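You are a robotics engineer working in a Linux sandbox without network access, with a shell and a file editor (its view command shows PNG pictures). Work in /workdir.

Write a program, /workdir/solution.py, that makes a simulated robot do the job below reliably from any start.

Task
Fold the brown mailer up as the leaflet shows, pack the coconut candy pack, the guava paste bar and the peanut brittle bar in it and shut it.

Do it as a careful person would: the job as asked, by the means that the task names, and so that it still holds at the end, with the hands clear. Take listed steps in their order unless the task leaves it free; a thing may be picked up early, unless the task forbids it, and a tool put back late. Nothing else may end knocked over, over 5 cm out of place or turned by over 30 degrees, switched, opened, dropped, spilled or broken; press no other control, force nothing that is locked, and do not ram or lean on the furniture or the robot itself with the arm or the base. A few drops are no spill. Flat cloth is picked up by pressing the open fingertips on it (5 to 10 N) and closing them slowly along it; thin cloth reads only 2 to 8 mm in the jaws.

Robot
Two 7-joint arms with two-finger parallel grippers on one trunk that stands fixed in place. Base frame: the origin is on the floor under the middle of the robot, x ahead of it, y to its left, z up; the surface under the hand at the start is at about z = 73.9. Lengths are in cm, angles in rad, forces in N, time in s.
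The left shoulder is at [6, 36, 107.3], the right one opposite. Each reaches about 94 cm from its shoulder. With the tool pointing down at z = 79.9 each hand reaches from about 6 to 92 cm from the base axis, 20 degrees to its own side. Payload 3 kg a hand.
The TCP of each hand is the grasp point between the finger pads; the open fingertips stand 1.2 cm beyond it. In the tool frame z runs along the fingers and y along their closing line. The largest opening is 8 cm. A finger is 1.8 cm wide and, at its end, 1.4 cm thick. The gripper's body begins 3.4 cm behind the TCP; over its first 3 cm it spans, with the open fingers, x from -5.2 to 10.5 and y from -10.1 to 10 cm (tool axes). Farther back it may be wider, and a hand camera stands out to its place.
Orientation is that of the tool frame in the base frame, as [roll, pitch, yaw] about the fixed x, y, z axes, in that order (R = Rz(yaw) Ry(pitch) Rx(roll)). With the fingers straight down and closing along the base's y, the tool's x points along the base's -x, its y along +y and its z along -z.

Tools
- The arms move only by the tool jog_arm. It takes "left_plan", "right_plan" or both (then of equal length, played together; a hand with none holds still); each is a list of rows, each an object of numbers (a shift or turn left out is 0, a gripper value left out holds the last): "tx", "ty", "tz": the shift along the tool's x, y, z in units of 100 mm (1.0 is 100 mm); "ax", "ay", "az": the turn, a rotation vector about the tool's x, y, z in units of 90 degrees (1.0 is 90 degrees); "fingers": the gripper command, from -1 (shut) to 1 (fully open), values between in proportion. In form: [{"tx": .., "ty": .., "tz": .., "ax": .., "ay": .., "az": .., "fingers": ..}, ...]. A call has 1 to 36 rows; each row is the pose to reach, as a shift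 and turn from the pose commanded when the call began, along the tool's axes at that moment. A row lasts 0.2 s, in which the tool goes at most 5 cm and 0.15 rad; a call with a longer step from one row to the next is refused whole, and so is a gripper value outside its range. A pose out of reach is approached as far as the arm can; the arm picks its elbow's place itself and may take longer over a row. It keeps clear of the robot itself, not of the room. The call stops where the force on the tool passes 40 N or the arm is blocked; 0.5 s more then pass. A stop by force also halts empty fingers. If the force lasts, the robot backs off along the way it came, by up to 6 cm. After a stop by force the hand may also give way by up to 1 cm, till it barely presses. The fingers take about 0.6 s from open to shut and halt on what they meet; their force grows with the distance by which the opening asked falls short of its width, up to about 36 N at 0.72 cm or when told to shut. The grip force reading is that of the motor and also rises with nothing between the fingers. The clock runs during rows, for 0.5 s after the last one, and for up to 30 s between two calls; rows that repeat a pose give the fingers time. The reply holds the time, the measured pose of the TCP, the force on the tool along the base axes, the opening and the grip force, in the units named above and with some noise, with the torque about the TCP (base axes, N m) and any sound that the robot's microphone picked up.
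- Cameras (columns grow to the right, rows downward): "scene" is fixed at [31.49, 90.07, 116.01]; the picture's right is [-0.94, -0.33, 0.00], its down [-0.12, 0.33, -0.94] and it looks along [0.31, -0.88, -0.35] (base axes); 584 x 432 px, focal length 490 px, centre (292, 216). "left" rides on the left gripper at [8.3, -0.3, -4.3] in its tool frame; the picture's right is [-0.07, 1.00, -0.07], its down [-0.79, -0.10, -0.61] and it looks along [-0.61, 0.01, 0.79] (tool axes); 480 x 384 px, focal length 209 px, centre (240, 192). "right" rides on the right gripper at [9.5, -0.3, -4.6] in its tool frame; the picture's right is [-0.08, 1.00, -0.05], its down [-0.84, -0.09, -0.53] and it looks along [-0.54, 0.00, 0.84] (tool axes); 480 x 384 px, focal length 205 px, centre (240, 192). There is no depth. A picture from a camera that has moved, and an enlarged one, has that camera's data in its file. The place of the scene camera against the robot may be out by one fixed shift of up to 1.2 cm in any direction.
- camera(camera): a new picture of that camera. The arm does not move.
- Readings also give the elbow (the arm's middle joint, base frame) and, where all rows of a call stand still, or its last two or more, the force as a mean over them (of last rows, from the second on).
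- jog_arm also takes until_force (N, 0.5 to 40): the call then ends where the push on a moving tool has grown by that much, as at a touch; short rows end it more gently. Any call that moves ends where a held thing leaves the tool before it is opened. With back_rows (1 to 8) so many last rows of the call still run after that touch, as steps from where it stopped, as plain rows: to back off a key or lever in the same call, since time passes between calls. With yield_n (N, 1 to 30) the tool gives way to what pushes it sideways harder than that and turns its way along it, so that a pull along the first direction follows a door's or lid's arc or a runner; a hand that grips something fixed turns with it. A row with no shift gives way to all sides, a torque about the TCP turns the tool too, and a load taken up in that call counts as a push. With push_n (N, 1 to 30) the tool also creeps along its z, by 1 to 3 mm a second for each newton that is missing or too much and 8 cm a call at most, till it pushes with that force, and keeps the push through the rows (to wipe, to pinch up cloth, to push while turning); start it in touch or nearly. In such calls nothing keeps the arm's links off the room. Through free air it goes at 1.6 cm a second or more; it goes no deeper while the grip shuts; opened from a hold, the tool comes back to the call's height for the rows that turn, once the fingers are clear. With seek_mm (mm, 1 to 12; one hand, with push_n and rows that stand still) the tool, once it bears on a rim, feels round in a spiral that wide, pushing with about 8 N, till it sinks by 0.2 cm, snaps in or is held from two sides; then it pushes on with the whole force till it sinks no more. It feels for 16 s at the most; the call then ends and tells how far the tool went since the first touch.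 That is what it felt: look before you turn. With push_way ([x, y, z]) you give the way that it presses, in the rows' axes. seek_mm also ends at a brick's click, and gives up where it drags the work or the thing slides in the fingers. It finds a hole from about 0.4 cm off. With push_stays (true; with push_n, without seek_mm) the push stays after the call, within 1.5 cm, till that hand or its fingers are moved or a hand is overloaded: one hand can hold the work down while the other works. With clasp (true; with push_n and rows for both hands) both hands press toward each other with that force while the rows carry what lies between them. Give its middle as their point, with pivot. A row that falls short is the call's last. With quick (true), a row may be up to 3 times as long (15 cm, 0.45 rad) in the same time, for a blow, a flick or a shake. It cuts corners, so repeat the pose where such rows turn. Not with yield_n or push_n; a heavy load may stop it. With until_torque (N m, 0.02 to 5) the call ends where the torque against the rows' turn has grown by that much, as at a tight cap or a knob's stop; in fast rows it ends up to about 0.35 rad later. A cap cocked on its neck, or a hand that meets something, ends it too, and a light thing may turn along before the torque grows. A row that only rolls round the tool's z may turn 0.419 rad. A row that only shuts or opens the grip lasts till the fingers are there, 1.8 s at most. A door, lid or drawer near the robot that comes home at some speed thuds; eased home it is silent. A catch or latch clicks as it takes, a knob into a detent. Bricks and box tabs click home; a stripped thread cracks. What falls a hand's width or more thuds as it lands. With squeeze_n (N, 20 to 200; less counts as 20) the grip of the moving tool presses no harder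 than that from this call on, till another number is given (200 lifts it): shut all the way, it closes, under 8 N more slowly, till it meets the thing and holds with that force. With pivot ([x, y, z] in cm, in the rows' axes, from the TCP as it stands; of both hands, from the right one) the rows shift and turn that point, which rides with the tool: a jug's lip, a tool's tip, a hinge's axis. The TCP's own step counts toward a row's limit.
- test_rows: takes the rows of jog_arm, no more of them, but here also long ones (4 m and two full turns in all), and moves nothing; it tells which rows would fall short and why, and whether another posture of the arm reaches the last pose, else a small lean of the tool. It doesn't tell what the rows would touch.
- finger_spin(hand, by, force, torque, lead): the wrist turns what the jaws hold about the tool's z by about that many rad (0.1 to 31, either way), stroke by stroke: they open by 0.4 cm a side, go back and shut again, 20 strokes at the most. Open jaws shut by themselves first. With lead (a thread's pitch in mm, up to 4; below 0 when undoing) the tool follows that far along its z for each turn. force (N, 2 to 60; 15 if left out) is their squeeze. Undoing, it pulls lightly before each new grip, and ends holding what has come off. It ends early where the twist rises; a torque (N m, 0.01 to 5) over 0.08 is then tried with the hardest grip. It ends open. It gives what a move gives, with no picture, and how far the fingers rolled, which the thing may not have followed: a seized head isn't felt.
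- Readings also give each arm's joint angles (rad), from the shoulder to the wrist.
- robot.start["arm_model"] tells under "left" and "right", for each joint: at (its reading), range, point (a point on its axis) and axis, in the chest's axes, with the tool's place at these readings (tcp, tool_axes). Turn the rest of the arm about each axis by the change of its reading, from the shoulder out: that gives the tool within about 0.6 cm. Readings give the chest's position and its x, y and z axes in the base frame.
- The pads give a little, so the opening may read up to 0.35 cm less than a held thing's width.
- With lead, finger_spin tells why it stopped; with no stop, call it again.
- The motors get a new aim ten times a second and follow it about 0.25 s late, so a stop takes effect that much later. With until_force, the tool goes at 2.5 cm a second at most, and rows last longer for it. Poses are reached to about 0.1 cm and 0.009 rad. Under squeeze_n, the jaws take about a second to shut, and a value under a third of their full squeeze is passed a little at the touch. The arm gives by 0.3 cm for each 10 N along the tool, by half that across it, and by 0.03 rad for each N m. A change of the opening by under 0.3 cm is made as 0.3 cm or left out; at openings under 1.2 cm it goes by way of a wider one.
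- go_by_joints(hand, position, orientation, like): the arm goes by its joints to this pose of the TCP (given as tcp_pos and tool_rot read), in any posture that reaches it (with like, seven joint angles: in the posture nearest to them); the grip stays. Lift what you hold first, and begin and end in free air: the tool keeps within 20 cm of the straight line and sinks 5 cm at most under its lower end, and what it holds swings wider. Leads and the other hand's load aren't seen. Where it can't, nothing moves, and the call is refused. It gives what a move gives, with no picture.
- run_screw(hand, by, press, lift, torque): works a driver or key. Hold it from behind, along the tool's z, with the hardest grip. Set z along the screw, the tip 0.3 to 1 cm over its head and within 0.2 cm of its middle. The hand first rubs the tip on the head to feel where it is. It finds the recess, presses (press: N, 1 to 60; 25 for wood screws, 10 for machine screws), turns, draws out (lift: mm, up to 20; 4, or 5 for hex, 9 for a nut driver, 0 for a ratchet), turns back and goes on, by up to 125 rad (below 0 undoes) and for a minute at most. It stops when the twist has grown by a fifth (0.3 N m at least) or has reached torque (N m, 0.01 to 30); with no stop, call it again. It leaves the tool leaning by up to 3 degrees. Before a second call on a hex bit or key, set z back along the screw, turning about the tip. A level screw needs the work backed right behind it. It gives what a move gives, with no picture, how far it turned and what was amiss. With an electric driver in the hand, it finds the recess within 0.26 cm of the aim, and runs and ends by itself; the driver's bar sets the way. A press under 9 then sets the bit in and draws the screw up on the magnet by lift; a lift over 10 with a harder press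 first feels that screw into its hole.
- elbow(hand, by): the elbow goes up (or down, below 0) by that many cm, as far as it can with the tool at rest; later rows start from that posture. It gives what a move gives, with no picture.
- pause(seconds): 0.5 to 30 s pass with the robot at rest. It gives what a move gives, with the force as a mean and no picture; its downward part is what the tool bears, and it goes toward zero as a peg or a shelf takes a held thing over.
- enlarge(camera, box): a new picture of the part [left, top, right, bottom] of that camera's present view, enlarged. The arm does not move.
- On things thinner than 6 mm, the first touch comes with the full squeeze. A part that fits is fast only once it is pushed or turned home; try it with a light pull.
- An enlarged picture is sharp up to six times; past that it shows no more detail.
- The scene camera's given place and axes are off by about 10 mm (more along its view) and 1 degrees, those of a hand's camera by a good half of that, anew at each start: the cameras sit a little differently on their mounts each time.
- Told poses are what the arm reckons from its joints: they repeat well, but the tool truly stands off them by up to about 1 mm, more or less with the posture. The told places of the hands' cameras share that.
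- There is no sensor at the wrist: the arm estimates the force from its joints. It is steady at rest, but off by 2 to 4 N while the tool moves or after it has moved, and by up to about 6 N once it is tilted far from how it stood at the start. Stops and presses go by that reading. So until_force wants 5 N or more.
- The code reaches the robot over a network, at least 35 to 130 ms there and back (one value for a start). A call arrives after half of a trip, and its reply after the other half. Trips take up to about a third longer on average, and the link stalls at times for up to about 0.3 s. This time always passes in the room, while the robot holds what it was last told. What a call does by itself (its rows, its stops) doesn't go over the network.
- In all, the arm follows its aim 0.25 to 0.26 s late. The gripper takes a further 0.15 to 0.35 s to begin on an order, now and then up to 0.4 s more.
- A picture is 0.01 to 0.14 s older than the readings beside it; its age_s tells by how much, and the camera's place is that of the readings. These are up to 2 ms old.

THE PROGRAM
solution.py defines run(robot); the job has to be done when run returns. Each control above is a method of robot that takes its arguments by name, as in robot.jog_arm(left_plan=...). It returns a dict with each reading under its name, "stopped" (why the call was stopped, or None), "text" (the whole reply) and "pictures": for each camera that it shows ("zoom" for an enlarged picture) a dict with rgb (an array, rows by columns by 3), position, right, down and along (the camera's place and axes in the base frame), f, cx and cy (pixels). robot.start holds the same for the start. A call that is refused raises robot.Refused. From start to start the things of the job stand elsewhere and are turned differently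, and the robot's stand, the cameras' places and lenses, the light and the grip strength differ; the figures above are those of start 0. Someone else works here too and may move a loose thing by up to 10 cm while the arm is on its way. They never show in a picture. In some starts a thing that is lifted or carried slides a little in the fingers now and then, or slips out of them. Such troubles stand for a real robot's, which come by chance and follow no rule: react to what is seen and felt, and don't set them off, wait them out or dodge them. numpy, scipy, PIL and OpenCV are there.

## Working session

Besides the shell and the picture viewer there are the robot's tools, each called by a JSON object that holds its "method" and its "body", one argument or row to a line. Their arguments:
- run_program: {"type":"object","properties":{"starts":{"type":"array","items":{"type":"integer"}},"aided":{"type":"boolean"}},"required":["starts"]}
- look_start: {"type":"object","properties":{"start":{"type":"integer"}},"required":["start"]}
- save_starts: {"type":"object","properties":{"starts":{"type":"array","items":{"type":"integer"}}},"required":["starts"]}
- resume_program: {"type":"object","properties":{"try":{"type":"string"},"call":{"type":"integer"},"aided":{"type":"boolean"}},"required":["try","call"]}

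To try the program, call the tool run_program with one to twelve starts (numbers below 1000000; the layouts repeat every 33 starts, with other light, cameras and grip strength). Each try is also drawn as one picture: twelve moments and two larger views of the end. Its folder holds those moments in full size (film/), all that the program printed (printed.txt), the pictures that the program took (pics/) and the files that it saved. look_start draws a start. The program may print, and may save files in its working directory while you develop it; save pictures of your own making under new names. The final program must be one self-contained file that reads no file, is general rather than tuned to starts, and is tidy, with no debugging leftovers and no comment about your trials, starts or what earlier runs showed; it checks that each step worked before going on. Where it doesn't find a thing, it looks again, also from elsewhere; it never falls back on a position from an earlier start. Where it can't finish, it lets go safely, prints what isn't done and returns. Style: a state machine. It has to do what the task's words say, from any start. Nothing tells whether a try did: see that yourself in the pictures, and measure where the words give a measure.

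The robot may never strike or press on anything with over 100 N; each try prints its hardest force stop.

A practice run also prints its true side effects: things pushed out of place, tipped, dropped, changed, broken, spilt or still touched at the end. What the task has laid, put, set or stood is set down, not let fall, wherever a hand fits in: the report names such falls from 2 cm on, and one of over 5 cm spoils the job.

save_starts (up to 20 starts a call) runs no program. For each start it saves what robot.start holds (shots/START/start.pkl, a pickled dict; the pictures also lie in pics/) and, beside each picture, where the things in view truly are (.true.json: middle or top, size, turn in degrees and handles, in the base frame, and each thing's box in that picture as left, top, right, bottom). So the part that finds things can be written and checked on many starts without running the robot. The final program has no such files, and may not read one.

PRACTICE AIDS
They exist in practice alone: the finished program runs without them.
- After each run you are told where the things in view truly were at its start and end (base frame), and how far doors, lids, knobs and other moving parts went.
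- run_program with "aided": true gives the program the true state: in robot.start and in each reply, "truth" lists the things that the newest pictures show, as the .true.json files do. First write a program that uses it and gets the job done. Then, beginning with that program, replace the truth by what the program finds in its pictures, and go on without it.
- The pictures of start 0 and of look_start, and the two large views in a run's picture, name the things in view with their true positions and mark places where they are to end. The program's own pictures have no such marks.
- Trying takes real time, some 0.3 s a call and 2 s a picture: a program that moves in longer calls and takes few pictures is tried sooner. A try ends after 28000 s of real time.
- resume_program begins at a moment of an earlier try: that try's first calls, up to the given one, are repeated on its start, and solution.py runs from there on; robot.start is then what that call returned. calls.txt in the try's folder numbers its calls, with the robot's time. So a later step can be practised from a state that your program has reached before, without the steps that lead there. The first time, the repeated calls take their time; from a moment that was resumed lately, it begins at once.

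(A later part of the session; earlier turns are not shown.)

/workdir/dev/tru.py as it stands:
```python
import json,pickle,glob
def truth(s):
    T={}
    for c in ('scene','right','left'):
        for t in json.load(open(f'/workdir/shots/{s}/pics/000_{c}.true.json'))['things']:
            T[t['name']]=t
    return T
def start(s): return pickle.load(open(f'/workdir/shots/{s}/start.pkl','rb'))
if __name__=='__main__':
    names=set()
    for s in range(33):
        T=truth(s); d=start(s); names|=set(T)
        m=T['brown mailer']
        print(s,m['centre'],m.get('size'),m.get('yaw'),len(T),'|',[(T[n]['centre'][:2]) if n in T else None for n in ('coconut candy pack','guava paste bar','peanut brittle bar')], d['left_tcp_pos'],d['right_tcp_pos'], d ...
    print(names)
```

View /workdir/tmp/sc1.png

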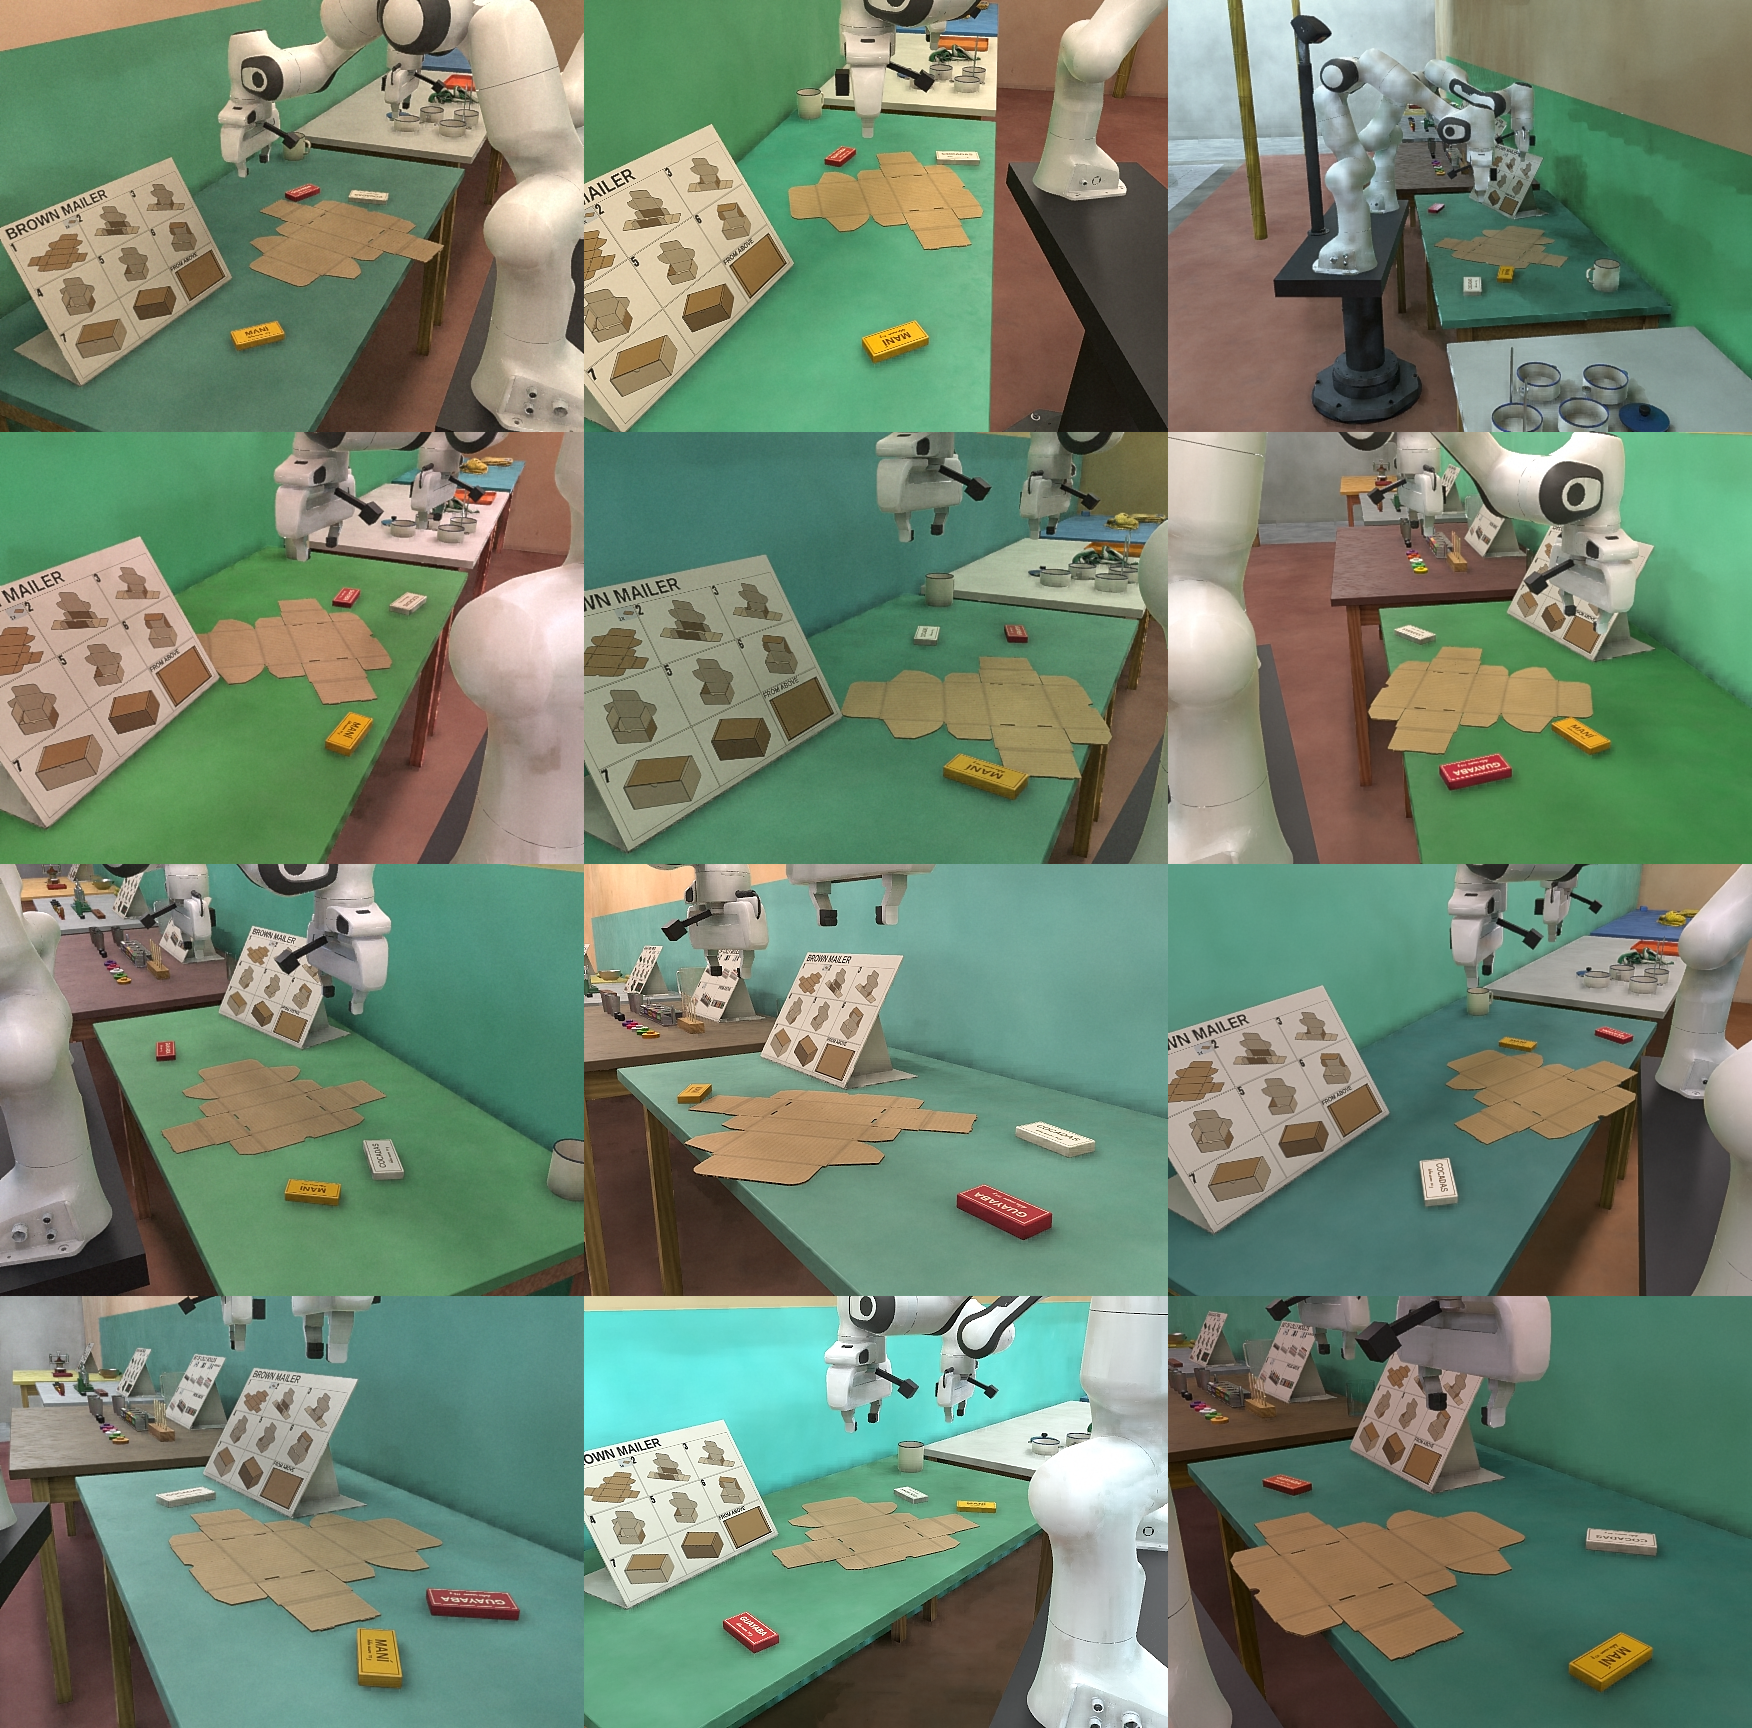

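```bash
cd /workdir && cat > solution.py <<'E'
import json
def run(robot):
    print([t['name'] for t in robot.start['truth']] if isinstance(robot.start['truth'],list) else robot.start['truth'])
    for box in ([0,85,240,265],[0,130,85,205],[60,120,145,185],[130,100,215,165],[0,185,95,260],[80,165,165,235],[145,140,225,205],[25,235,125,310],[100,190,240,280],[300,0,440,110]):
        r=robot.enlarge(camera='scene',box=box)
        print({k:(v if k!='rgb' else v.shape) for k,v in r['pictures']['zoom'].items()})
    print(r.keys()); print(r['text']); print(r.get('truth'))
    r=robot.pause(seconds=0.5); print(r.keys()); print(r['text']); print(len(r['truth']))
    r=robot.jog_arm(left_plan=[{'tz':-0.1}]); print(r.keys(), r['pictures'].keys()); print(r['text']); print(r['truth'])
    r=robot.test_rows(left_plan=[{'tz':-0.1},{'tx':-9}]); print(r)
    print([x for x in dir(robot) if not x.startswith('_')])
E
```

```text
(no output)
```

{"method": "run_program", "body": {
  "starts": [1],
  "aided": true
}}

```text
start 1: the program ran to its end; ended at 3 s after 13 calls; force stops 0; side effects: none; picture: runs/003_start1/film.png
truly, at the start (base frame, cm): brown mailer middle [59.9, -7.8, 73.9], turned 5.0 degrees; coconut candy pack middle [68.8, -39.0, 74.6]; brown mailer inside top [59.9, -7.4, 74.1], turned 5.0 degrees; guava paste bar middle [40.4, 30.0, 74.6], turned -162.0 degrees; peanut brittle bar middle [44.9, -47.0, 74.6], turned -93.0 degrees; brown mailer back wall middle [59.0, 1.6, 73.9], turned to -0.0 degrees (shut 90.0, open 0.0); brown mailer lid middle [58.2, 10.8, 73.9], turned to -0.0 degrees (shut 90.0, open 0.0); brown mailer left back ear middle [47.1, 0.4, 73.9], turned to 0.0 degrees (shut 90.0, open 0.0); brown mailer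 right back ear middle [71.0, 2.6, 73.9], turned to 0.0 degrees (shut 90.0, open 0.0); brown mailer left lid wing middle [46.8, 9.7, 73.9], turned to 0.0 degrees (shut 90.0, open 0.0); brown mailer right lid wing middle [69.7, 11.8, 73.9], turned to 0.0 degrees (shut 90.0, open 0.0); brown mailer tuck flap middle [57.4, 19.6, 73.9], turned to -0.0 degrees (shut 90.0, open 0.0); brown mailer left outer wall middle [46.4, -9.0, 73.9], turned to -0.0 degrees (shut 90.0, open 0.0); brown mailer right outer wall middle [73.4, -6.5, 73.9], turned to -0.0 degrees (shut 90.0, open 0.0); brown mailer left front ear middle [48.8, -18.1, 73.9], turned to -0.0 degrees (shut 90.0, open 0.0); brown mailer left wall top middle [42.3, -9.4, 73.9], turned to 0.0 degrees (shut 90.0, open 0.0)
truly, at the end (base frame, cm): brown mailer middle [59.9, -7.8, 73.9], turned 5.0 degrees; coconut candy pack middle [68.8, -39.0, 74.6]; brown mailer inside top [59.9, -7.4, 74.1], turned 5.0 degrees; guava paste bar middle [40.4, 30.0, 74.6], turned -162.0 degrees; peanut brittle bar middle [44.9, -47.0, 74.6], turned -93.0 degrees; brown mailer back wall middle [59.0, 1.6, 73.9], turned to -0.0 degrees (shut 90.0, open 0.0); brown mailer lid middle [58.2, 10.8, 73.9], turned to -0.0 degrees (shut 90.0, open 0.0); brown mailer left back ear middle [47.1, 0.4, 73.9], turned to 0.0 degrees (shut 90.0, open 0.0); brown mailer right back ear middle [71.0, 2.6, 73.9], turned to 0.0 degrees (shut 90.0, open 0.0); brown mailer left lid wing middle [46.8, 9.7, 73.9], turned to 0.0 degrees (shut 90.0, open 0.0); brown mailer right lid wing middle [69.7, 11.8, 73.9], turned to 0.0 degrees (shut 90.0, open 0.0); brown mailer tuck flap middle [57.4, 19.6, 73.9], turned to -0.0 degrees (shut 90.0, open 0.0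); brown mailer left front ear middle [48.8, -18.1, 73.9], turned to -0.0 degrees (shut 90.0, open 0.0); brown mailer left outer wall middle [46.4, -9.0, 73.9], turned to -0.0 degrees (shut 90.0, open 0.0); brown mailer right outer wall middle [73.4, -6.5, 73.9], turned to -0.0 degrees (shut 90.0, open 0.0); brown mailer front wall middle [60.7, -17.1, 73.9], turned to 0.0 degrees (shut 90.0, open 0.0)
truly, parts that move: brown mailer back wall turns from 90 (shut) to 0 (open) degrees: -0 at the start, -0 to -0 on the way, -0 at the end; brown mailer lid turns from 90 (shut) to 0 (open) degrees: -0 at the start, -0 to -0 on the way, -0 at the end; brown mailer left back ear turns from 90 (shut) to 0 (open) degrees: 0 at the start, 0 to 0 on the way, 0 at the end; brown mailer right back ear turns from 90 (shut) to 0 (open) degrees: 0 at the start, 0 to 0 on the way, 0 at the end; brown mailer left lid wing turns from 90 (shut) to 0 (open) degrees: 0 at the start, 0 to 0 on the way, 0 at the end; brown mailer right lid wing turns from 90 (shut) to 0 (open) degrees: 0 at the start, 0 to 0 on the way, 0 at the end; brown mailer tuck flap turns from 90 (shut) to 0 (open) degrees: -0 at the start, -0 to -0 on the way, -0 at the end; brown mailer left outer wall turns from 90 (shut) to 0 (open) degrees: -0 at the start, -0 to -0 on the way, -0 at the end
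e': 'guava paste bar', 'centre': [40.4, 30.0, 74.6], 'size': [10.3, 4.9, 1.7], 'yaw': -162.0, 'tilt': 0, 'foot_top_z': [73.8, 75.5]}, {'name': 'peanut brittle bar', 'centre': [44.9, -47.0, 74.6], 'size': [9.4, 4.3, 1.6], 'yaw': -93.0, 'tilt': 0, 'foot_top_z': [73.8, 75.4]}, {'name': 'brown mailer back wall', 'centre': [59.0, 1.6, 73.9], 'moves': 'turns', 'axis': [1.0, 0.09, 0.0], 'pivot': [59.4, -2.1, 73.9], 'now': -0.0, 'shut_open': [90.0, 0.0]}, {'name': 'brown mailer lid', 'centre': [58.2, 10.8, 73.9], 'moves': 'turns', 'axis': [1.0, 0.09, 0.0], 'pivot': [58.7, 5.3, 73.9], 'now': -0.0, 'shut_open': [90.0, 0.0]}, {'name': 'brown mailer left back ear', 'centre': [47.1, 0.4, 73.9], 'handles': [[45.2, -0.2, 73.9]], 'moves': 'turns', 'axis': [-0.09, 1.0, 0.0], 'pivot': [49.6, 0.8, 73.9], 'now': 0.0, 'shut_open': [90.0, 0.0]}, {'name': 'brown mailer right back ear', 'centre': [71.0, 2.6, 73.9], 'handles': [[73.0, 2.3, 73.9]], 'moves': 'turns', 'axis': [0.09, -1.0, 0.0], 'pivot': [68.5, 2.5, 73.9], 'now': 0.0, 'shut_open': [90.0, 0.0]}, {'name': 'brown mailer left lid wing', 'centre': [46.8, 9.7, 73.9], 'handles': [[43.7, 10.4, 73.9]], 'moves': 'turns', 'axis': [-0.09, 1.0, 0.0], 'pivot': [49.6, 9.9, 73.9], 'now': 0.0, 'shut_open': [90.0, 0.0]}, {'name': 'brown mailer right lid wing', 'centre': [69.7, 11.8, 73.9], 'handles': [[72.6, 13.1, 73.9]], 'moves': 'turns', 'axis': [0.09, -1.0, 0.0], 'pivot': [66.9, 11.4, 73.9], 'now': 0.0, 'shut_open': [90.0, 0.0]}, {'name': 'brown mailer tuck flap', 'centre': [57.4, 19.6, 73.9], 'handles': [[57.2, 22.2, 73.9]], 'moves': 'turns', 'axis': [1.0, 0.09, 0.0], 'pivot': [57.7, 16.3, 73.9], 'now': -0.0, 'shut_open': [90.0, 0.0]}, {'name': 'brown mailer left front ear', 'centre': [48.8, -18.1, 73.9], 'handles': [[46.8, -17.9, 73.9]], 'moves':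 'turns', 'axis': [-0.09, 1.0, 0.0], 'pivot': [51.3, -18.1, 73.9], 'now': -0.0, 'shut_open': [90.0, 0.0]}, {'name': 'brown mailer left outer wall', 'centre': [46.4, -9.0, 73.9], 'moves': 'turns', 'axis': [-0.09, 1.0, 0.0], 'pivot': [50.1, -8.7, 73.9], 'now': -0.0, 'shut_open': [90.0, 0.0]}, {'name': 'brown mailer right outer wall', 'centre': [73.4, -6.5, 73.9], 'moves': 'turns', 'axis': [0.09, -1.0, 0.0], 'pivot': [69.7, -6.9, 73.9], 'now': -0.0, 'shut_open': [90.0, 0.0]}, {'name': 'brown mailer front wall', 'centre': [60.7, -17.1, 73.9], 'moves': 'turns', 'axis': [-1.0, -0.09, 0.0], 'pivot': [60.4, -13.4, 73.9], 'now': 0.0, 'shut_open': [90.0, 0.0]}], 'pictures': {}}
['Refused', 'start']
```

```bash
cd /workdir && ls -R runs/003_start1; cut -c1-900 runs/003_start1/printed.txt; cat runs/003_start1/calls.txt
```

```text
runs/003_start1:
calls.txt
film
film.png
pics
printed.txt
solution.py

runs/003_start1/film:
00_0s.png
01_0s.png
02_0s.png
03_0s.png
04_0s.png
05_0s.png
06_3s.png
07_3s.png
08_3s.png
09_3s.png
10_3s.png
11_3s.png

runs/003_start1/pics:
000_left.json
000_left.png
000_right.json
000_right.png
000_scene.json
000_scene.png
001_zoom.json
001_zoom.png
002_zoom.json
002_zoom.png
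003_zoom.json
003_zoom.png
004_zoom.json
004_zoom.png
005_zoom.json
005_zoom.png
006_zoom.json
006_zoom.png
007_zoom.json
007_zoom.png
008_zoom.json
008_zoom.png
009_zoom.json
009_zoom.png
010_zoom.json
010_zoom.png
['brown mailer', 'coconut candy pack', 'brown mailer inside', 'guava paste bar', 'peanut brittle bar', 'brown mailer back wall', 'brown mailer lid', 'brown mailer left back ear', 'brown mailer right back ear', 'brown mailer left lid wing', 'brown mailer right lid wing', 'brown mailer tuck flap', 'brown mailer left outer wall', 'brown mailer right outer wall', 'brown mailer left front ear', 'brown mailer left wall top']
{'position': array([  8.92,  83.59, 130.66]), 'right': array([-0.7833, -0.6217,  0.    ]), 'down': array([-0.2894,  0.3647, -0.885 ]), 'along': array([ 0.5502, -0.6932, -0.4656]), 'f': 1323.5, 'cx': 700.8, 'cy': 314.4, 'age_s': 0.099, 'rgb': (432, 584, 3)}
{'position': array([  8.92,  83.59, 130.66]), 'right': array([-0.7833, -0.6217,  0.    ]), 'down': array([-0.2894,  0.3647, -0.885 ]), 'along': array([ 0.5502, -0.6932, -0.4656]), 'f': 3176.4, 'cx': 1681.9, 'cy': 495.4, 'age_s': 0.096, 'rgb': (432, 584, 3)}
{'position': array([  8.92,  83.59, 130.66]), 'right': array([-0.7833, -0.6217,  0.    ]), 'down': array([-0.2894,  0.3647, -0.885 ]), 'along': array([ 0.5502, -0.6932, -0.4656]), 'f': 3665.0, 'cx': 1551.4, 'cy': 638.0, 'age_s': 0.105, 'rgb': (432, 584, 3)}
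{'position': array([  8.92,  83.59, 130.66]), 'right': array([-0.7833, -0.6217,  0.    ]), 'down': array([-0.2894,  0.3647, -0.885 ]), 'along': array([ 0.5502, -0.6932, -0.4656]), 'f': 3665.0, 'cx': 1086.2, 'cy': 771.0, 'age_s': 0.082, 'rgb': (432, 584, 3)}
{'position': array([  8.92,  83.59, 130.66]), 'right': array([-0.7833, -0.6217,  0.    ]), 'down': array([-0.2894,  0.3647, -0.885 ]), 'along': array([ 0.5502, -0.6932, -0.4656]), 'f': 3176.4, 'cx': 1681.9, 'cy': 178.6, 'age_s': 0.081, 'rgb': (432, 584, 3)}
{'position': array([  8.92,  83.59, 130.66]), 'right': array([-0.7833, -0.6217,  0.    ]), 'down': array([-0.2894,  0.3647, -0.885 ]), 'along': array([ 0.5502, -0.6932, -0.4656]), 'f': 3403.2, 'cx': 1338.1, 'cy': 314.7, 'age_s': 0.077, 'rgb': (432, 584, 3)}
{'position': array([  8.92,  83.59, 130.66]), 'right': array([-0.7833, -0.6217,  0.    ]), 'down': array([-0.2894,  0.3647, -0.885 ]), 'along': array([ 0.5502, -0.6932, -0.4656]), 'f': 3665.0, 'cx': 1003.1, 'cy': 505.1, 'age_s': 0.077, 'rgb': (432, 584, 3)}
{'position': array([  8.92,  83.59, 130.66]), 'right': array([-0.7833, -0.6217,  0.    ]), 'down': array([-0.2894,  0.3647, -0.885 ]), 'along': array([ 0.5502, -0.6932, -0.4656]), 'f': 3176.4, 'cx': 1541.9, 'cy': -109.4, 'age_s': 0.107, 'rgb': (432, 584, 3)}
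{'position': array([  8.92,  83.59, 130.66]), 'right': array([-0.7833, -0.6217,  0.    ]), 'down': array([-0.2894,  0.3647, -0.885 ]), 'along': array([ 0.5502, -0.6932, -0.4656]), 'f': 2300.3, 'cx': 800.9, 'cy': 136.7, 'age_s': 0.106, 'rgb': (432, 584, 3)}
{'position': array([  8.92,  83.59, 130.66]), 'right': array([-0.7833, -0.6217,  0.    ]), 'down': array([-0.2894,  0.3647, -0.885 ]), 'along': array([ 0.5502, -0.6932, -0.4656]), 'f': 2165.7, 'cx': -14.3, 'cy': 848.3, 'age_s': 0.083, 'rgb': (432, 584, 3)}
dict_keys(['stopped', 'text', '3.93 times; it has an f, cx and cy of its own', 'truth', 'pictures'])
3.93 times; it has an f, cx and cy of its own
[{'name': 'brown mailer', 'centre': [59.9, -7.8, 73.9], 'size': [19.6, 11.3, 0.3], 'yaw': 5.0, 'tilt': 0, 'foot_top_z': [73.8, 74.1]}, {'name': 'coconut candy pack', 'centre': [68.8, -39.0, 74.6], 'corners': [[63.0, -41.2, 73.8], [74.2, -42.2, 73.8], [74.6, -36.7, 73.8], [63.5, -35.7, 73.8]], 'top_z': 75.4}, {'name': 'brown mailer inside', 'top': [59.9, -7.4, 74.1], 'size': [15.2, 8.6], 'yaw': 5.0}, {'name': 'guava paste bar', 'centre': [40.4, 30.0, 74.6], 'size': [10.3, 4.9, 1.7], 'yaw': -162.0, 'tilt': 0, 'foot_top_z': [73.8, 75.5]}, {'name': 'peanut brittle bar', 'centre': [44.9, -47.0, 74.6], 'size': [9.4, 4.3, 1.6], 'yaw': -93.0, 'tilt': 0, 'foot_top_z': [73.8, 75.4]}, {'name': 'brown mailer back wall', 'centre': [59.0, 1.6, 73.9], 'moves': 'turns', 'axis': [1.0, 0.09, 0.0], 'pivot': [59.4, -2.1, 73.9], 'now': -0.0, 'shut_open': [90.0, 0.0]}, {'name': 'brown mailer lid', 'centre': [
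dict_keys(['stopped', 'text', 't', 'left_tcp_pos', 'left_tool_rot', 'left_ft_force', 'left_mean force', 'left_torque', 'left_width', 'left_grip_force', 'left_joint angles', 'left_elbow', 'right_tcp_pos', 'right_tool_rot', 'right_ft_force', 'right_mean force', 'right_torque', 'right_width', 'right_grip_force', 'right_joint angles', 'right_elbow', 'chest position', 'chest axes', 'truth', 'pictures'])
t: 2.2
left_tcp_pos: [58.33, 4.17, 104.62]
left_tool_rot: [-3.141, 0.0, 3.141]
left_ft_force: [0.1, 0.0, -0.1]
left_mean force: [0.01, -0.01, -0.02]
left_torque: [0.01, 0.01, -0.01]
left_width: 8.01
left_grip_force: 0.1
left_joint angles: [0.468, 0.215, 0.086, 1.855, -0.021, 1.073, 0.562]
left_elbow: [18.9, 28.69, 136.4]
right_tcp_pos: [52.06, -35.34, 105.65]
right_tool_rot: [-3.141, -0.002, 3.141]
right_ft_force: [0.1, 0.0, 0.0]
right_mean force: [0.0, -0.01, -0.03]
right_torque: [0.0, 0.01, 0.01]
right_width: 8.01
right_grip_force: 0.1
right_joint angles: [0.003, -0.243, 0.01, 2.377, 0.003, 1.007, 0.012]
right_elbow: [6.41, -35.9, 140.01]
chest position: [0.01, -0.02, 107.3]
chest axes: [[1.0, 0.0, 0.0], [0.0, 1.0, 0.0], [0.0, 0.0, 1.0]]
16
dict_keys(['stopped', 'text', 't', 'left_tcp_pos', 'left_tool_rot', 'left_ft_force', 'left_torque', 'left_width', 'left_grip_force', 'left_joint angles', 'left_elbow', 'right_tcp_pos', 'right_tool_rot', 'right_ft_force', 'right_torque', 'right_width', 'right_grip_force', 'right_joint angles', 'right_elbow', "left joints allow a turn about the tool's z of", 'chest position', 'chest axes', 'truth', 'pictures']) dict_keys([])
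t: 3.0
left_tcp_pos: [58.33, 4.17, 105.6]
left_tool_rot: [-3.141, 0.0, 3.141]
left_ft_force: [0.7, 0.5, 0.2]
left_torque: [0.05, 0.01, -0.15]
left_width: 8.01
left_grip_force: 0.1
left_joint angles: [0.466, 0.206, 0.086, 1.841, -0.019, 1.094, 0.56]
left_elbow: [18.6, 28.8, 136.51]
right_tcp_pos: [52.07, -35.35, 105.65]
right_tool_rot: [-3.141, -0.002, 3.141]
right_ft_force: [0.0, 0.0, 0.0]
right_torque: [0.0, 0.01, 0.01]
right_width: 8.01
right_grip_force: 0.1
right_joint angles: [0.003, -0.243, 0.01, 2.377, 0.003, 1.007, 0.012]
right_elbow: [6.41, -35.9, 140.01]
left joints allow a turn about the tool's z of: [4.189, -1.571]
chest position: [0.02, -0.02, 107.3]
chest axes: [[1.0, 0.0, -0.0001], [0.0, 1.0, 0.0], [0.0001, 0.0, 1.0]]
[{'name': 'brown mailer', 'centre': [59.9, -7.8, 73.9], 'size': [19.6, 11.3, 0.3], 'yaw': 5.0, 'tilt': 0, 'foot_top_z': [73.8, 74.1]}, {'name': 'coconut candy pack', 'centre': [68.8, -39.0, 74.6], 'corners': [[63.0, -41.2, 73.8], [74.2, -42.2, 73.8], [74.6, -36.7, 73.8], [63.5, -35.7, 73.8]], 'top_z': 75.4}, {'name': 'brown mailer inside', 'top': [59.9, -7.4, 74.1], 'size': [15.2, 8.6], 'yaw': 5.0}, {'name': 'guava paste bar', 'centre': [40.4, 30.0, 74.6], 'size': [10.3, 4.9, 1.7], 'yaw': -162.0, 'tilt': 0, 'foot_top_z': [73.8, 75.5]}, {'name': 'peanut brittle bar', 'centre': [44.9, -47.0, 74.6], 'size': [9.4, 4.3, 1.6], 'yaw': -93.0, 'tilt': 0, 'foot_top_z': [73.8, 75.4]}, {'name': 'brown mailer back wall', 'centre': [59.0, 1.6, 73.9], 'moves': 'turns', 'axis': [1.0, 0.09, 0.0], 'pivot': [59.4, -2.1, 73.9], 'now': -0.0, 'shut_open': [90.0, 0.0]}, {'name': 'brown mailer lid', 'centre': [
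{'stopped': None, 'text': 'left hand would fall short: row 2 (row 2: the arm is stretched; short by 71.1 cm and 0.0 rad; no clear posture reaches the last pose from here)', 'left hand would fall short': 'row 2 (row 2: the arm is stretched; short by 71.1 cm and 0.0 rad; no clear posture reaches the last pose from here)', 'truth': [{'name': 'brown mailer', 'centre': [59.9, -7.8, 73.9], 'size': [19.6, 11.3, 0.3], 'yaw': 5.0, 'tilt': 0, 'foot_top_z': [73.8, 74.1]}, {'name': 'coconut candy pack', 'centre': [68.8, -39.0, 74.6], 'corners': [[63.0, -41.2, 73.8], [74.2, -42.2, 73.8], [74.6, -36.7, 73.8], [63.5, -35.7, 73.8]], 'top_z': 75.4}, {'name': 'brown mailer inside', 'top': [59.9, -7.4, 74.1], 'size': [15.2, 8.6], 'yaw': 5.0}, {'name': 'guava paste bar', 'centre': [40.4, 30.0, 74.6], 'size': [10.3, 4.9, 1.7], 'yaw': -162.0, 'tilt': 0, 'foot_top_z': [73.8, 75.5]}, {'name': 'peanut brittle ba
['Refused', 'start']
1 0.1 s enlarge
2 0.2 s enlarge
3 0.3 s enlarge
4 0.4 s enlarge
5 0.5 s enlarge
6 0.7 s enlarge
7 0.8 s enlarge
8 0.9 s enlarge
9 1.0 s enlarge
10 1.1 s enlarge
11 2.2 s pause
12 3.0 s jog_arm
13 3.1 s test_rows
```

```bash
cd /workdir && cat > dev/mont.py <<'E'
import sys
from PIL import Image
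def mont(files,out,cols=3,scale=1.0):
    ims=[Image.open(f).convert('RGB') for f in files]
    w=max(i.width for i in ims);h=max(i.height for i in ims)
    rows=(len(ims)+cols-1)//cols
    im=Image.new('RGB',(w*cols,h*rows))
    for i,x in enumerate(ims): im.paste(x,(w*(i%cols),h*(i//cols)))
    if scale!=1: im=im.resize((int(im.width*scale),int(im.height*scale)),Image.LANCZOS)
    im.save(out)
if __name__=='__main__':
    mont(sys.argv[4:],sys.argv[1],int(sys.argv[2]),float(sys.argv[3]))
E
python3 dev/mont.py tmp/a.png 3 1 runs/003_start1/pics/00[2-9]_zoom.png runs/003_start1/pics/010_zoom.png
```

```text
(no output)
```

View /workdir/tmp/a.png

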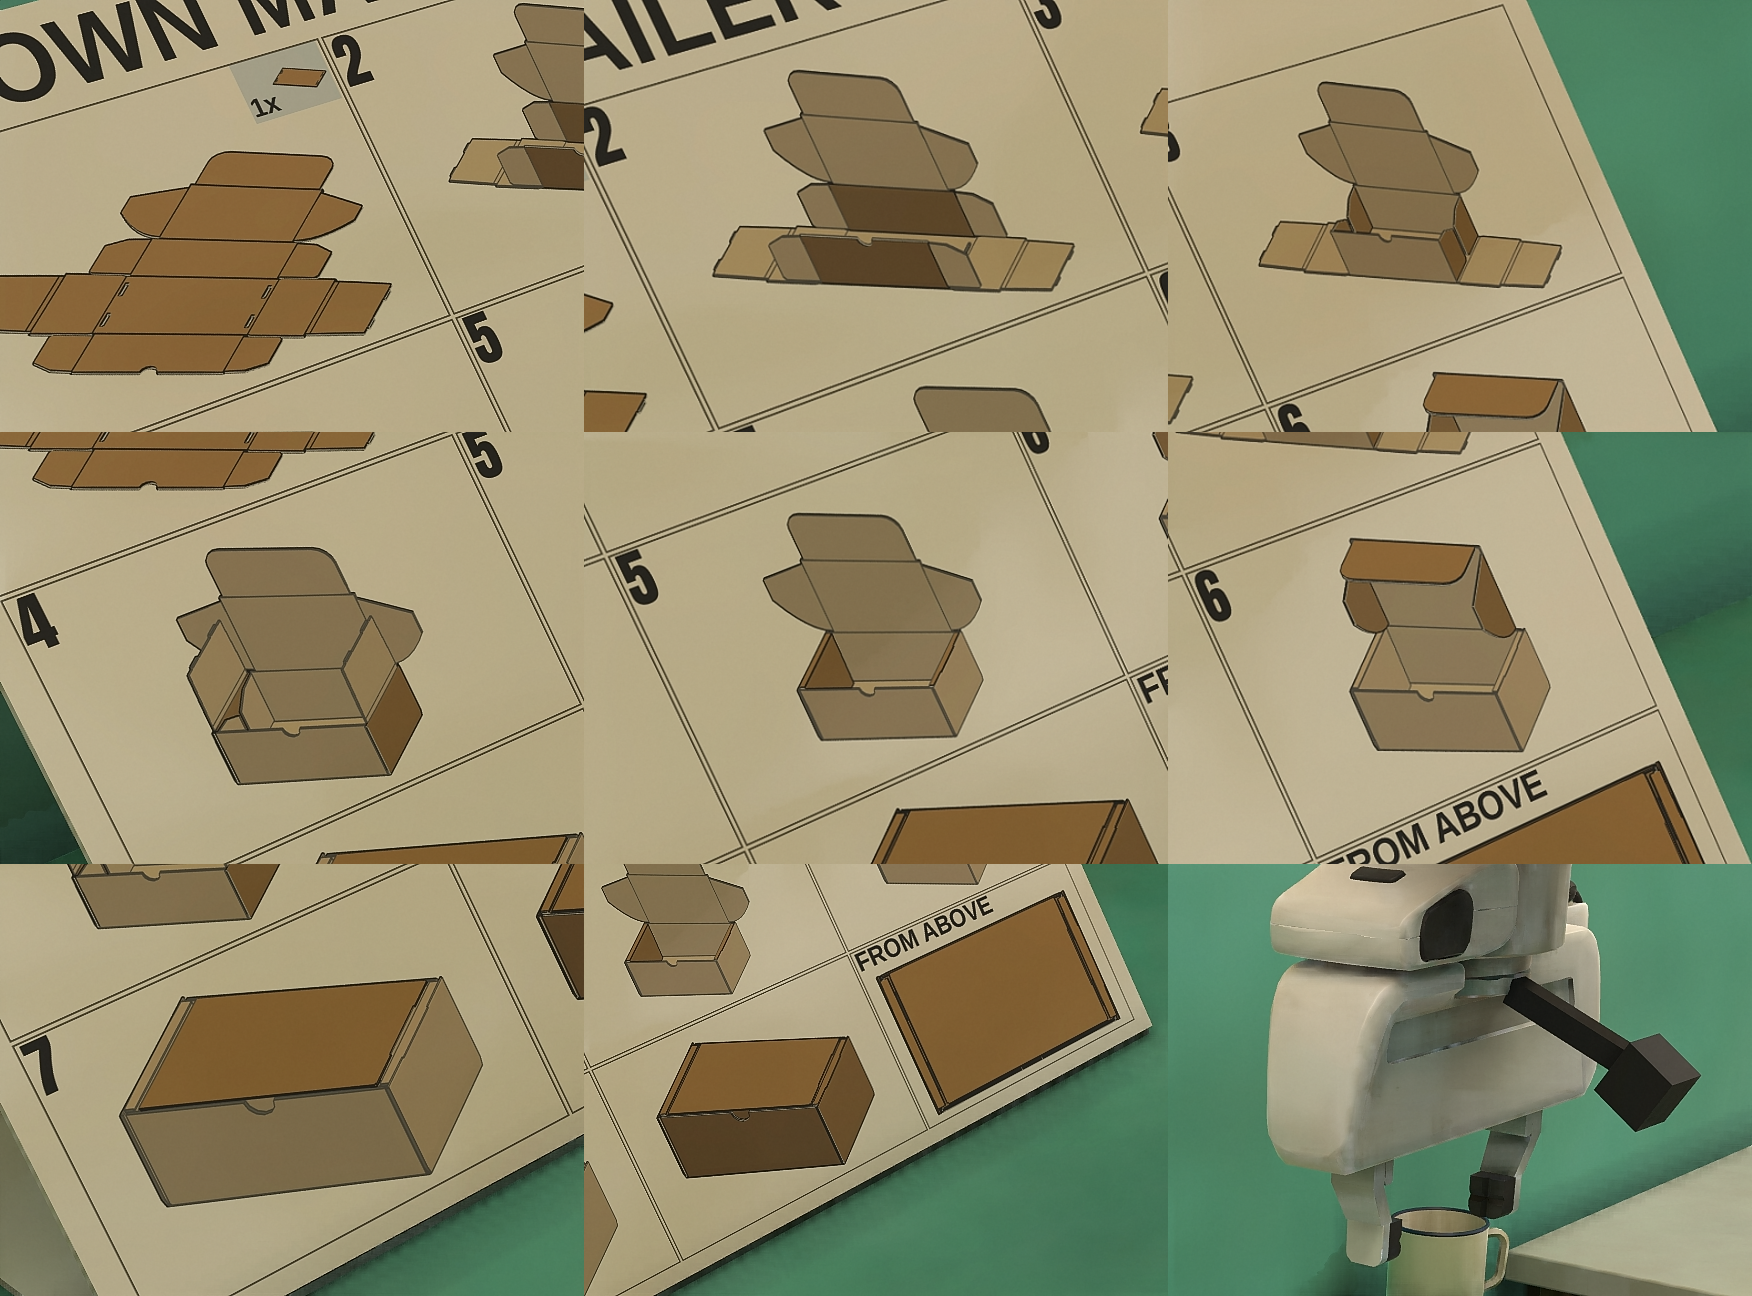

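```bash
cd /workdir && pip list 2>/dev/null | head -30; which gcc g++ cc; cat > dev/geo.py <<'E'
import sys; sys.path.insert(0,'dev')
from tru import *
import numpy as np, collections
D={}
for s in range(33):
    T=truth(s); m=T['brown mailer']; a=np.radians(m['yaw']); 
    P={('base','centre'):m['centre'],('inside','top'):T['brown mailer inside']['top']}
    for n,t in T.items():
        if 'pivot' in t:
            P[(n[13:],'pivot')]=t['pivot'];P[(n[13:],'centre')]=t['centre']
            if 'handles' in t:P[(n[13:],'handle')]=t['handles'][0]
    D[s]=[np.array(m['centre'][:2]),a,{k:np.array(v[:2]) for k,v in P.items()}]
R=lambda a:np.array([[np.cos(a),-np.sin(a)],[np.sin(a),np.cos(a)]])
for it in range(5):
    L=collections.defaultdict(list)
    for c,a,P in D.values():
        for k,v in P.items(): L[k].append(R(-a)@(v-c))
    M={k:np.mean(v,0) for k,v in L.items()}
    for s,(c,a,P) in D.items():
        A=np.array([M[k] for k in P]);B=np.array(list(P.values()))
        A0=A-A.mean(0);B0=B-B.mean(0)
        a=np.arctan2((A0[:,0]*B0[:,1]-A0[:,1]*B0[:,0]).sum(),(A0*B0).sum()); D[s][1]=a; D[s][0]=B.mean(0)-R(a)@A.mean(0)
for k in sorted(M): print(k,M[k].round(2),np.std(L[k],0).round(2),len(L[k]))
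pickle.dump({s:(D[s][0],D[s][1]) for s in D},open('dev/blankposes.pkl','wb'))
for s in range(33):
    T=truth(s)
    o=[]
    for n in ('coconut candy pack','guava paste bar','peanut brittle bar'):
        t=T[n]
        if 'size' in t:o.append(t['size'])
        else:
            c=np.array(t['corners']);o.append(sorted([round(float(np.linalg.norm(c[1]-c[0])),1),round(float(np.linalg.norm(c[2]-c[1])),1),round(t['top_z']-float(c[0,2]),1)])[::-1])
    print(s,o, {k:v for k,v in T['leaflet'].items() if k not in('name','box')} if 'leaflet' in T else '')
E
python3 dev/geo.py
```

```text
('back wall', 'centre') [-0.01  9.42] [0.03 0.03] 21
('back wall', 'pivot') [-0.01  5.67] [0.03 0.03] 21
('base', 'centre') [0. 0.] [0.03 0.03] 33
('front wall', 'centre') [-0.   -9.36] [0.02 0.03] 21
('front wall', 'pivot') [ 0.01 -5.64] [0.03 0.02] 21
('inside', 'top') [-0.    0.41] [0.03 0.03] 33
('left back ear', 'centre') [-12.02   9.26] [0.03 0.02] 27
('left back ear', 'handle') [-13.96   8.88] [0.03 0.03] 27
('left back ear', 'pivot') [-9.49  9.48] [0.03 0.03] 27
('left front ear', 'centre') [-12.03  -9.25] [0.02 0.03] 23
('left front ear', 'handle') [-13.95  -8.86] [0.03 0.03] 23
('left front ear', 'pivot') [-9.49 -9.48] [0.03 0.03] 23
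('left inner wall', 'centre') [-21.7  -0. ] [0.03 0.02] 26
('left inner wall', 'handle') [-24.64   0.  ] [0.02 0.03] 26
('left inner wall', 'pivot') [-1.802e+01  1.000e-02] [0.03 0.02] 26
('left lid wing', 'centre') [-11.5   18.58] [0.03 0.03] 24
('left lid wing', 'handle') [-14.5  19.6] [0.02 0.02] 24
('left lid wing', 'pivot') [-8.71 18.48] [0.03 0.03] 24
('left outer wall', 'centre') [-1.36e+01  1.00e-02] [0.03 0.03] 30
('left outer wall', 'pivot') [-9.83  0.  ] [0.03 0.02] 30
('left wall top', 'centre') [-17.7  -0. ] [0.03 0.03] 28
('left wall top', 'pivot') [-1.734e+01  1.000e-02] [0.02 0.03] 28
('lid', 'centre') [-1.000e-02  1.867e+01] [0.03 0.02] 19
('lid', 'pivot') [-0.02 13.15] [0.03 0.03] 19
('right back ear', 'centre') [12.01  9.28] [0.03 0.03] 24
('right back ear', 'handle') [13.94  8.89] [0.03 0.02] 24
('right back ear', 'pivot') [9.48 9.49] [0.03 0.03] 24
('right front ear', 'centre') [12.02 -9.24] [0.03 0.03] 16
('right front ear', 'handle') [13.92 -8.85] [0.02 0.03] 16
('right front ear', 'pivot') [ 9.5  -9.45] [0.03 0.03] 16
('right inner wall', 'centre') [21.71  0.03] [0.02 0.03] 21
('right inner wall', 'handle') [24.63  0.03] [0.03 0.02] 21
('right inner wall', 'pivot') [18.01  0.03] [0.02 0.03] 21
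('right lid wing', 'centre') [11.48 18.59] [0.03 0.03] 21
('right lid wing', 'handle') [14.49 19.62] [0.02 0.03] 21
('right lid wing', 'pivot') [ 8.69 18.5 ] [0.03 0.03] 21
('right outer wall', 'centre') [13.6   0.02] [0.03 0.03] 22
('right outer wall', 'pivot') [9.82 0.02] [0.03 0.03] 22
('right wall top', 'centre') [17.68  0.02] [0.03 0.03] 21
('right wall top', 'pivot') [17.31  0.02] [0.03 0.02] 21
('tuck flap', 'centre') [-0.03 27.53] [0.03 0.03] 12
('tuck flap', 'handle') [-1.000e-02  3.015e+01] [0.02 0.03] 12
('tuck flap', 'pivot') [-1.000e-02  2.412e+01] [0.02 0.03] 12
0 [[11.0, 5.5, 1.6], [9.7, 4.6, 1.6], [9.9, 4.5, 1.5]] 
1 [[11.2, 5.5, 1.6], [10.3, 4.9, 1.7], [9.4, 4.3, 1.6]] 
2 [[11.7, 5.7, 1.8], [10.9, 5.2, 1.8], [10.3, 4.7, 1.7]] 
3 [[10.1, 5.0, 1.7], [9.9, 4.7, 1.8], [10.7, 4.9, 1.5]] 
4 [[10.2, 5.0, 1.8], [10.7, 5.1, 1.8], [10.2, 4.7, 1.5]] 
5 [[11.3, 5.6, 1.6], [11.4, 5.4, 1.6], [10.7, 4.9, 1.5]] {'centre': [80.1, 20.0, 88.2], 'size': [42.0, 19.3, 26.5], 'yaw': -118.0, 'tilt': 0, 'foot_top_z': [74.9, 101.4]}
6 [[11.4, 5.6, 1.7], [11.2, 5.3, 1.7], [9.6, 4.4, 1.6]] 
7 [[10.6, 5.1, 1.6], [10.1, 4.8, 1.7], [10.3, 4.7, 1.5]] 
8 [[11.2, 5.6, 1.7], [10.1, 4.8, 1.7], [10.1, 4.6, 1.7]] 
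9 [[11.5, 5.6, 1.6], [9.9, 4.7, 1.6], [10.0, 4.6, 1.7]] 
10 [[10.5, 5.2, 1.8], [10.4, 5.0, 1.7], [9.5, 4.4, 1.5]] 
11 [[11.5, 5.7, 1.5], [9.9, 4.7, 1.6], [10.1, 4.7, 1.6]] {'centre': [73.6, 40.0, 87.3], 'size': [42.0, 19.3, 26.5], 'yaw': -95.0, 'tilt': 0, 'foot_top_z': [74.1, 100.6]}
12 [[10.9, 5.3, 1.5], [10.2, 4.9, 1.8], [9.6, 4.4, 1.6]] 
13 [[11.7, 5.7, 1.7], [10.3, 4.9, 1.8], [9.7, 4.5, 1.7]] 
14 [[11.4, 5.8, 0.0], [10.1, 4.8, 1.7], [10.8, 5.0, 1.7]] 
15 [[11.3, 5.7, 0.0], [10.6, 5.1, 1.7], [9.3, 4.3, 1.7]] 
16 [[10.9, 5.3, 1.6], [9.9, 4.7, 1.7], [10.5, 4.8, 1.7]] 
17 [[10.8, 5.3, 1.6], [10.8, 5.1, 1.7], [10.6, 4.9, 1.5]] 
18 [[11.3, 5.5, 1.7], [10.8, 5.1, 1.6], [9.3, 4.3, 1.7]] 
19 [[10.7, 5.2, 1.6], [9.8, 4.7, 1.8], [9.3, 4.3, 1.5]] 
20 [[10.7, 5.3, 1.5], [10.2, 4.9, 1.8], [9.9, 4.6, 1.5]] 
21 [[11.6, 5.8, 0.0], [11.0, 5.3, 1.6], [9.6, 4.4, 1.5]] {'centre': [65.9, 53.5, 87.6], 'size': [42.0, 19.3, 26.5], 'yaw': -68.0, 'tilt': 0, 'foot_top_z': [74.3, 100.9]}
22 [[10.4, 5.0, 1.5], [10.3, 4.9, 1.7], [10.3, 4.7, 1.5]] 
23 [[10.9, 5.3, 1.6], [10.4, 4.9, 1.6], [9.6, 4.4, 1.5]] 
24 [[10.7, 5.2, 1.7], [9.9, 4.7, 1.8], [10.7, 4.9, 1.5]] {'centre': [86.0, 22.5, 87.6], 'size': [42.0, 19.3, 26.5], 'yaw': -86.0, 'tilt': 0, 'foot_top_z': [74.4, 100.9]}
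25 [[11.7, 5.7, 1.5], [10.2, 4.8, 1.6], [9.5, 4.4, 1.5]] 
26 [[10.5, 5.1, 1.6], [10.4, 5.0, 1.7], [10.6, 4.9, 1.6]] 
27 [[11.8, 6.0, 0.0], [10.1, 4.8, 1.8], [10.1, 4.6, 1.7]] 
28 [[11.6, 5.9, 1.6], [9.8, 4.7, 1.6], [10.7, 4.9, 1.5]] 
29 [[10.6, 5.2, 1.6], [10.5, 5.0, 1.8], [9.4, 4.3, 1.6]] {'centre': [84.2, 33.2, 88.1], 'size': [42.0, 19.3, 26.5], 'yaw': -96.0, 'tilt': 0, 'foot_top_z': [74.8, 101.4]}
30 [[11.8, 5.9, 0.0], [11.0, 5.2, 1.8], [10.8, 5.0, 1.7]] {'centre': [72.7, 40.2, 88.2], 'size': [42.0, 19.3, 26.5], 'yaw': -60.0, 'tilt': 0, 'foot_top_z': [74.9, 101.4]}
31 [[11.8, 6.0, 1.7], [10.6, 5.0, 1.8], [9.5, 4.3, 1.7]] {'centre': [89.8, 42.9, 87.9], 'size': [42.0, 19.3, 26.5], 'yaw': -88.0, 'tilt': 0, 'foot_top_z': [74.6, 101.1]}
32 [[10.3, 5.0, 1.6], [9.8, 4.7, 1.8], [10.3, 4.7, 1.6]] which: no gcc in (/usr/local/sbin:/usr/local/bin:/usr/sbin:/usr/bin:/sbin:/bin)
which: no g++ in (/usr/local/sbin:/usr/local/bin:/usr/sbin:/usr/bin:/sbin:/bin)
which: no cc in (/usr/local/sbin:/usr/local/bin:/usr/sbin:/usr/bin:/sbin:/bin)
```

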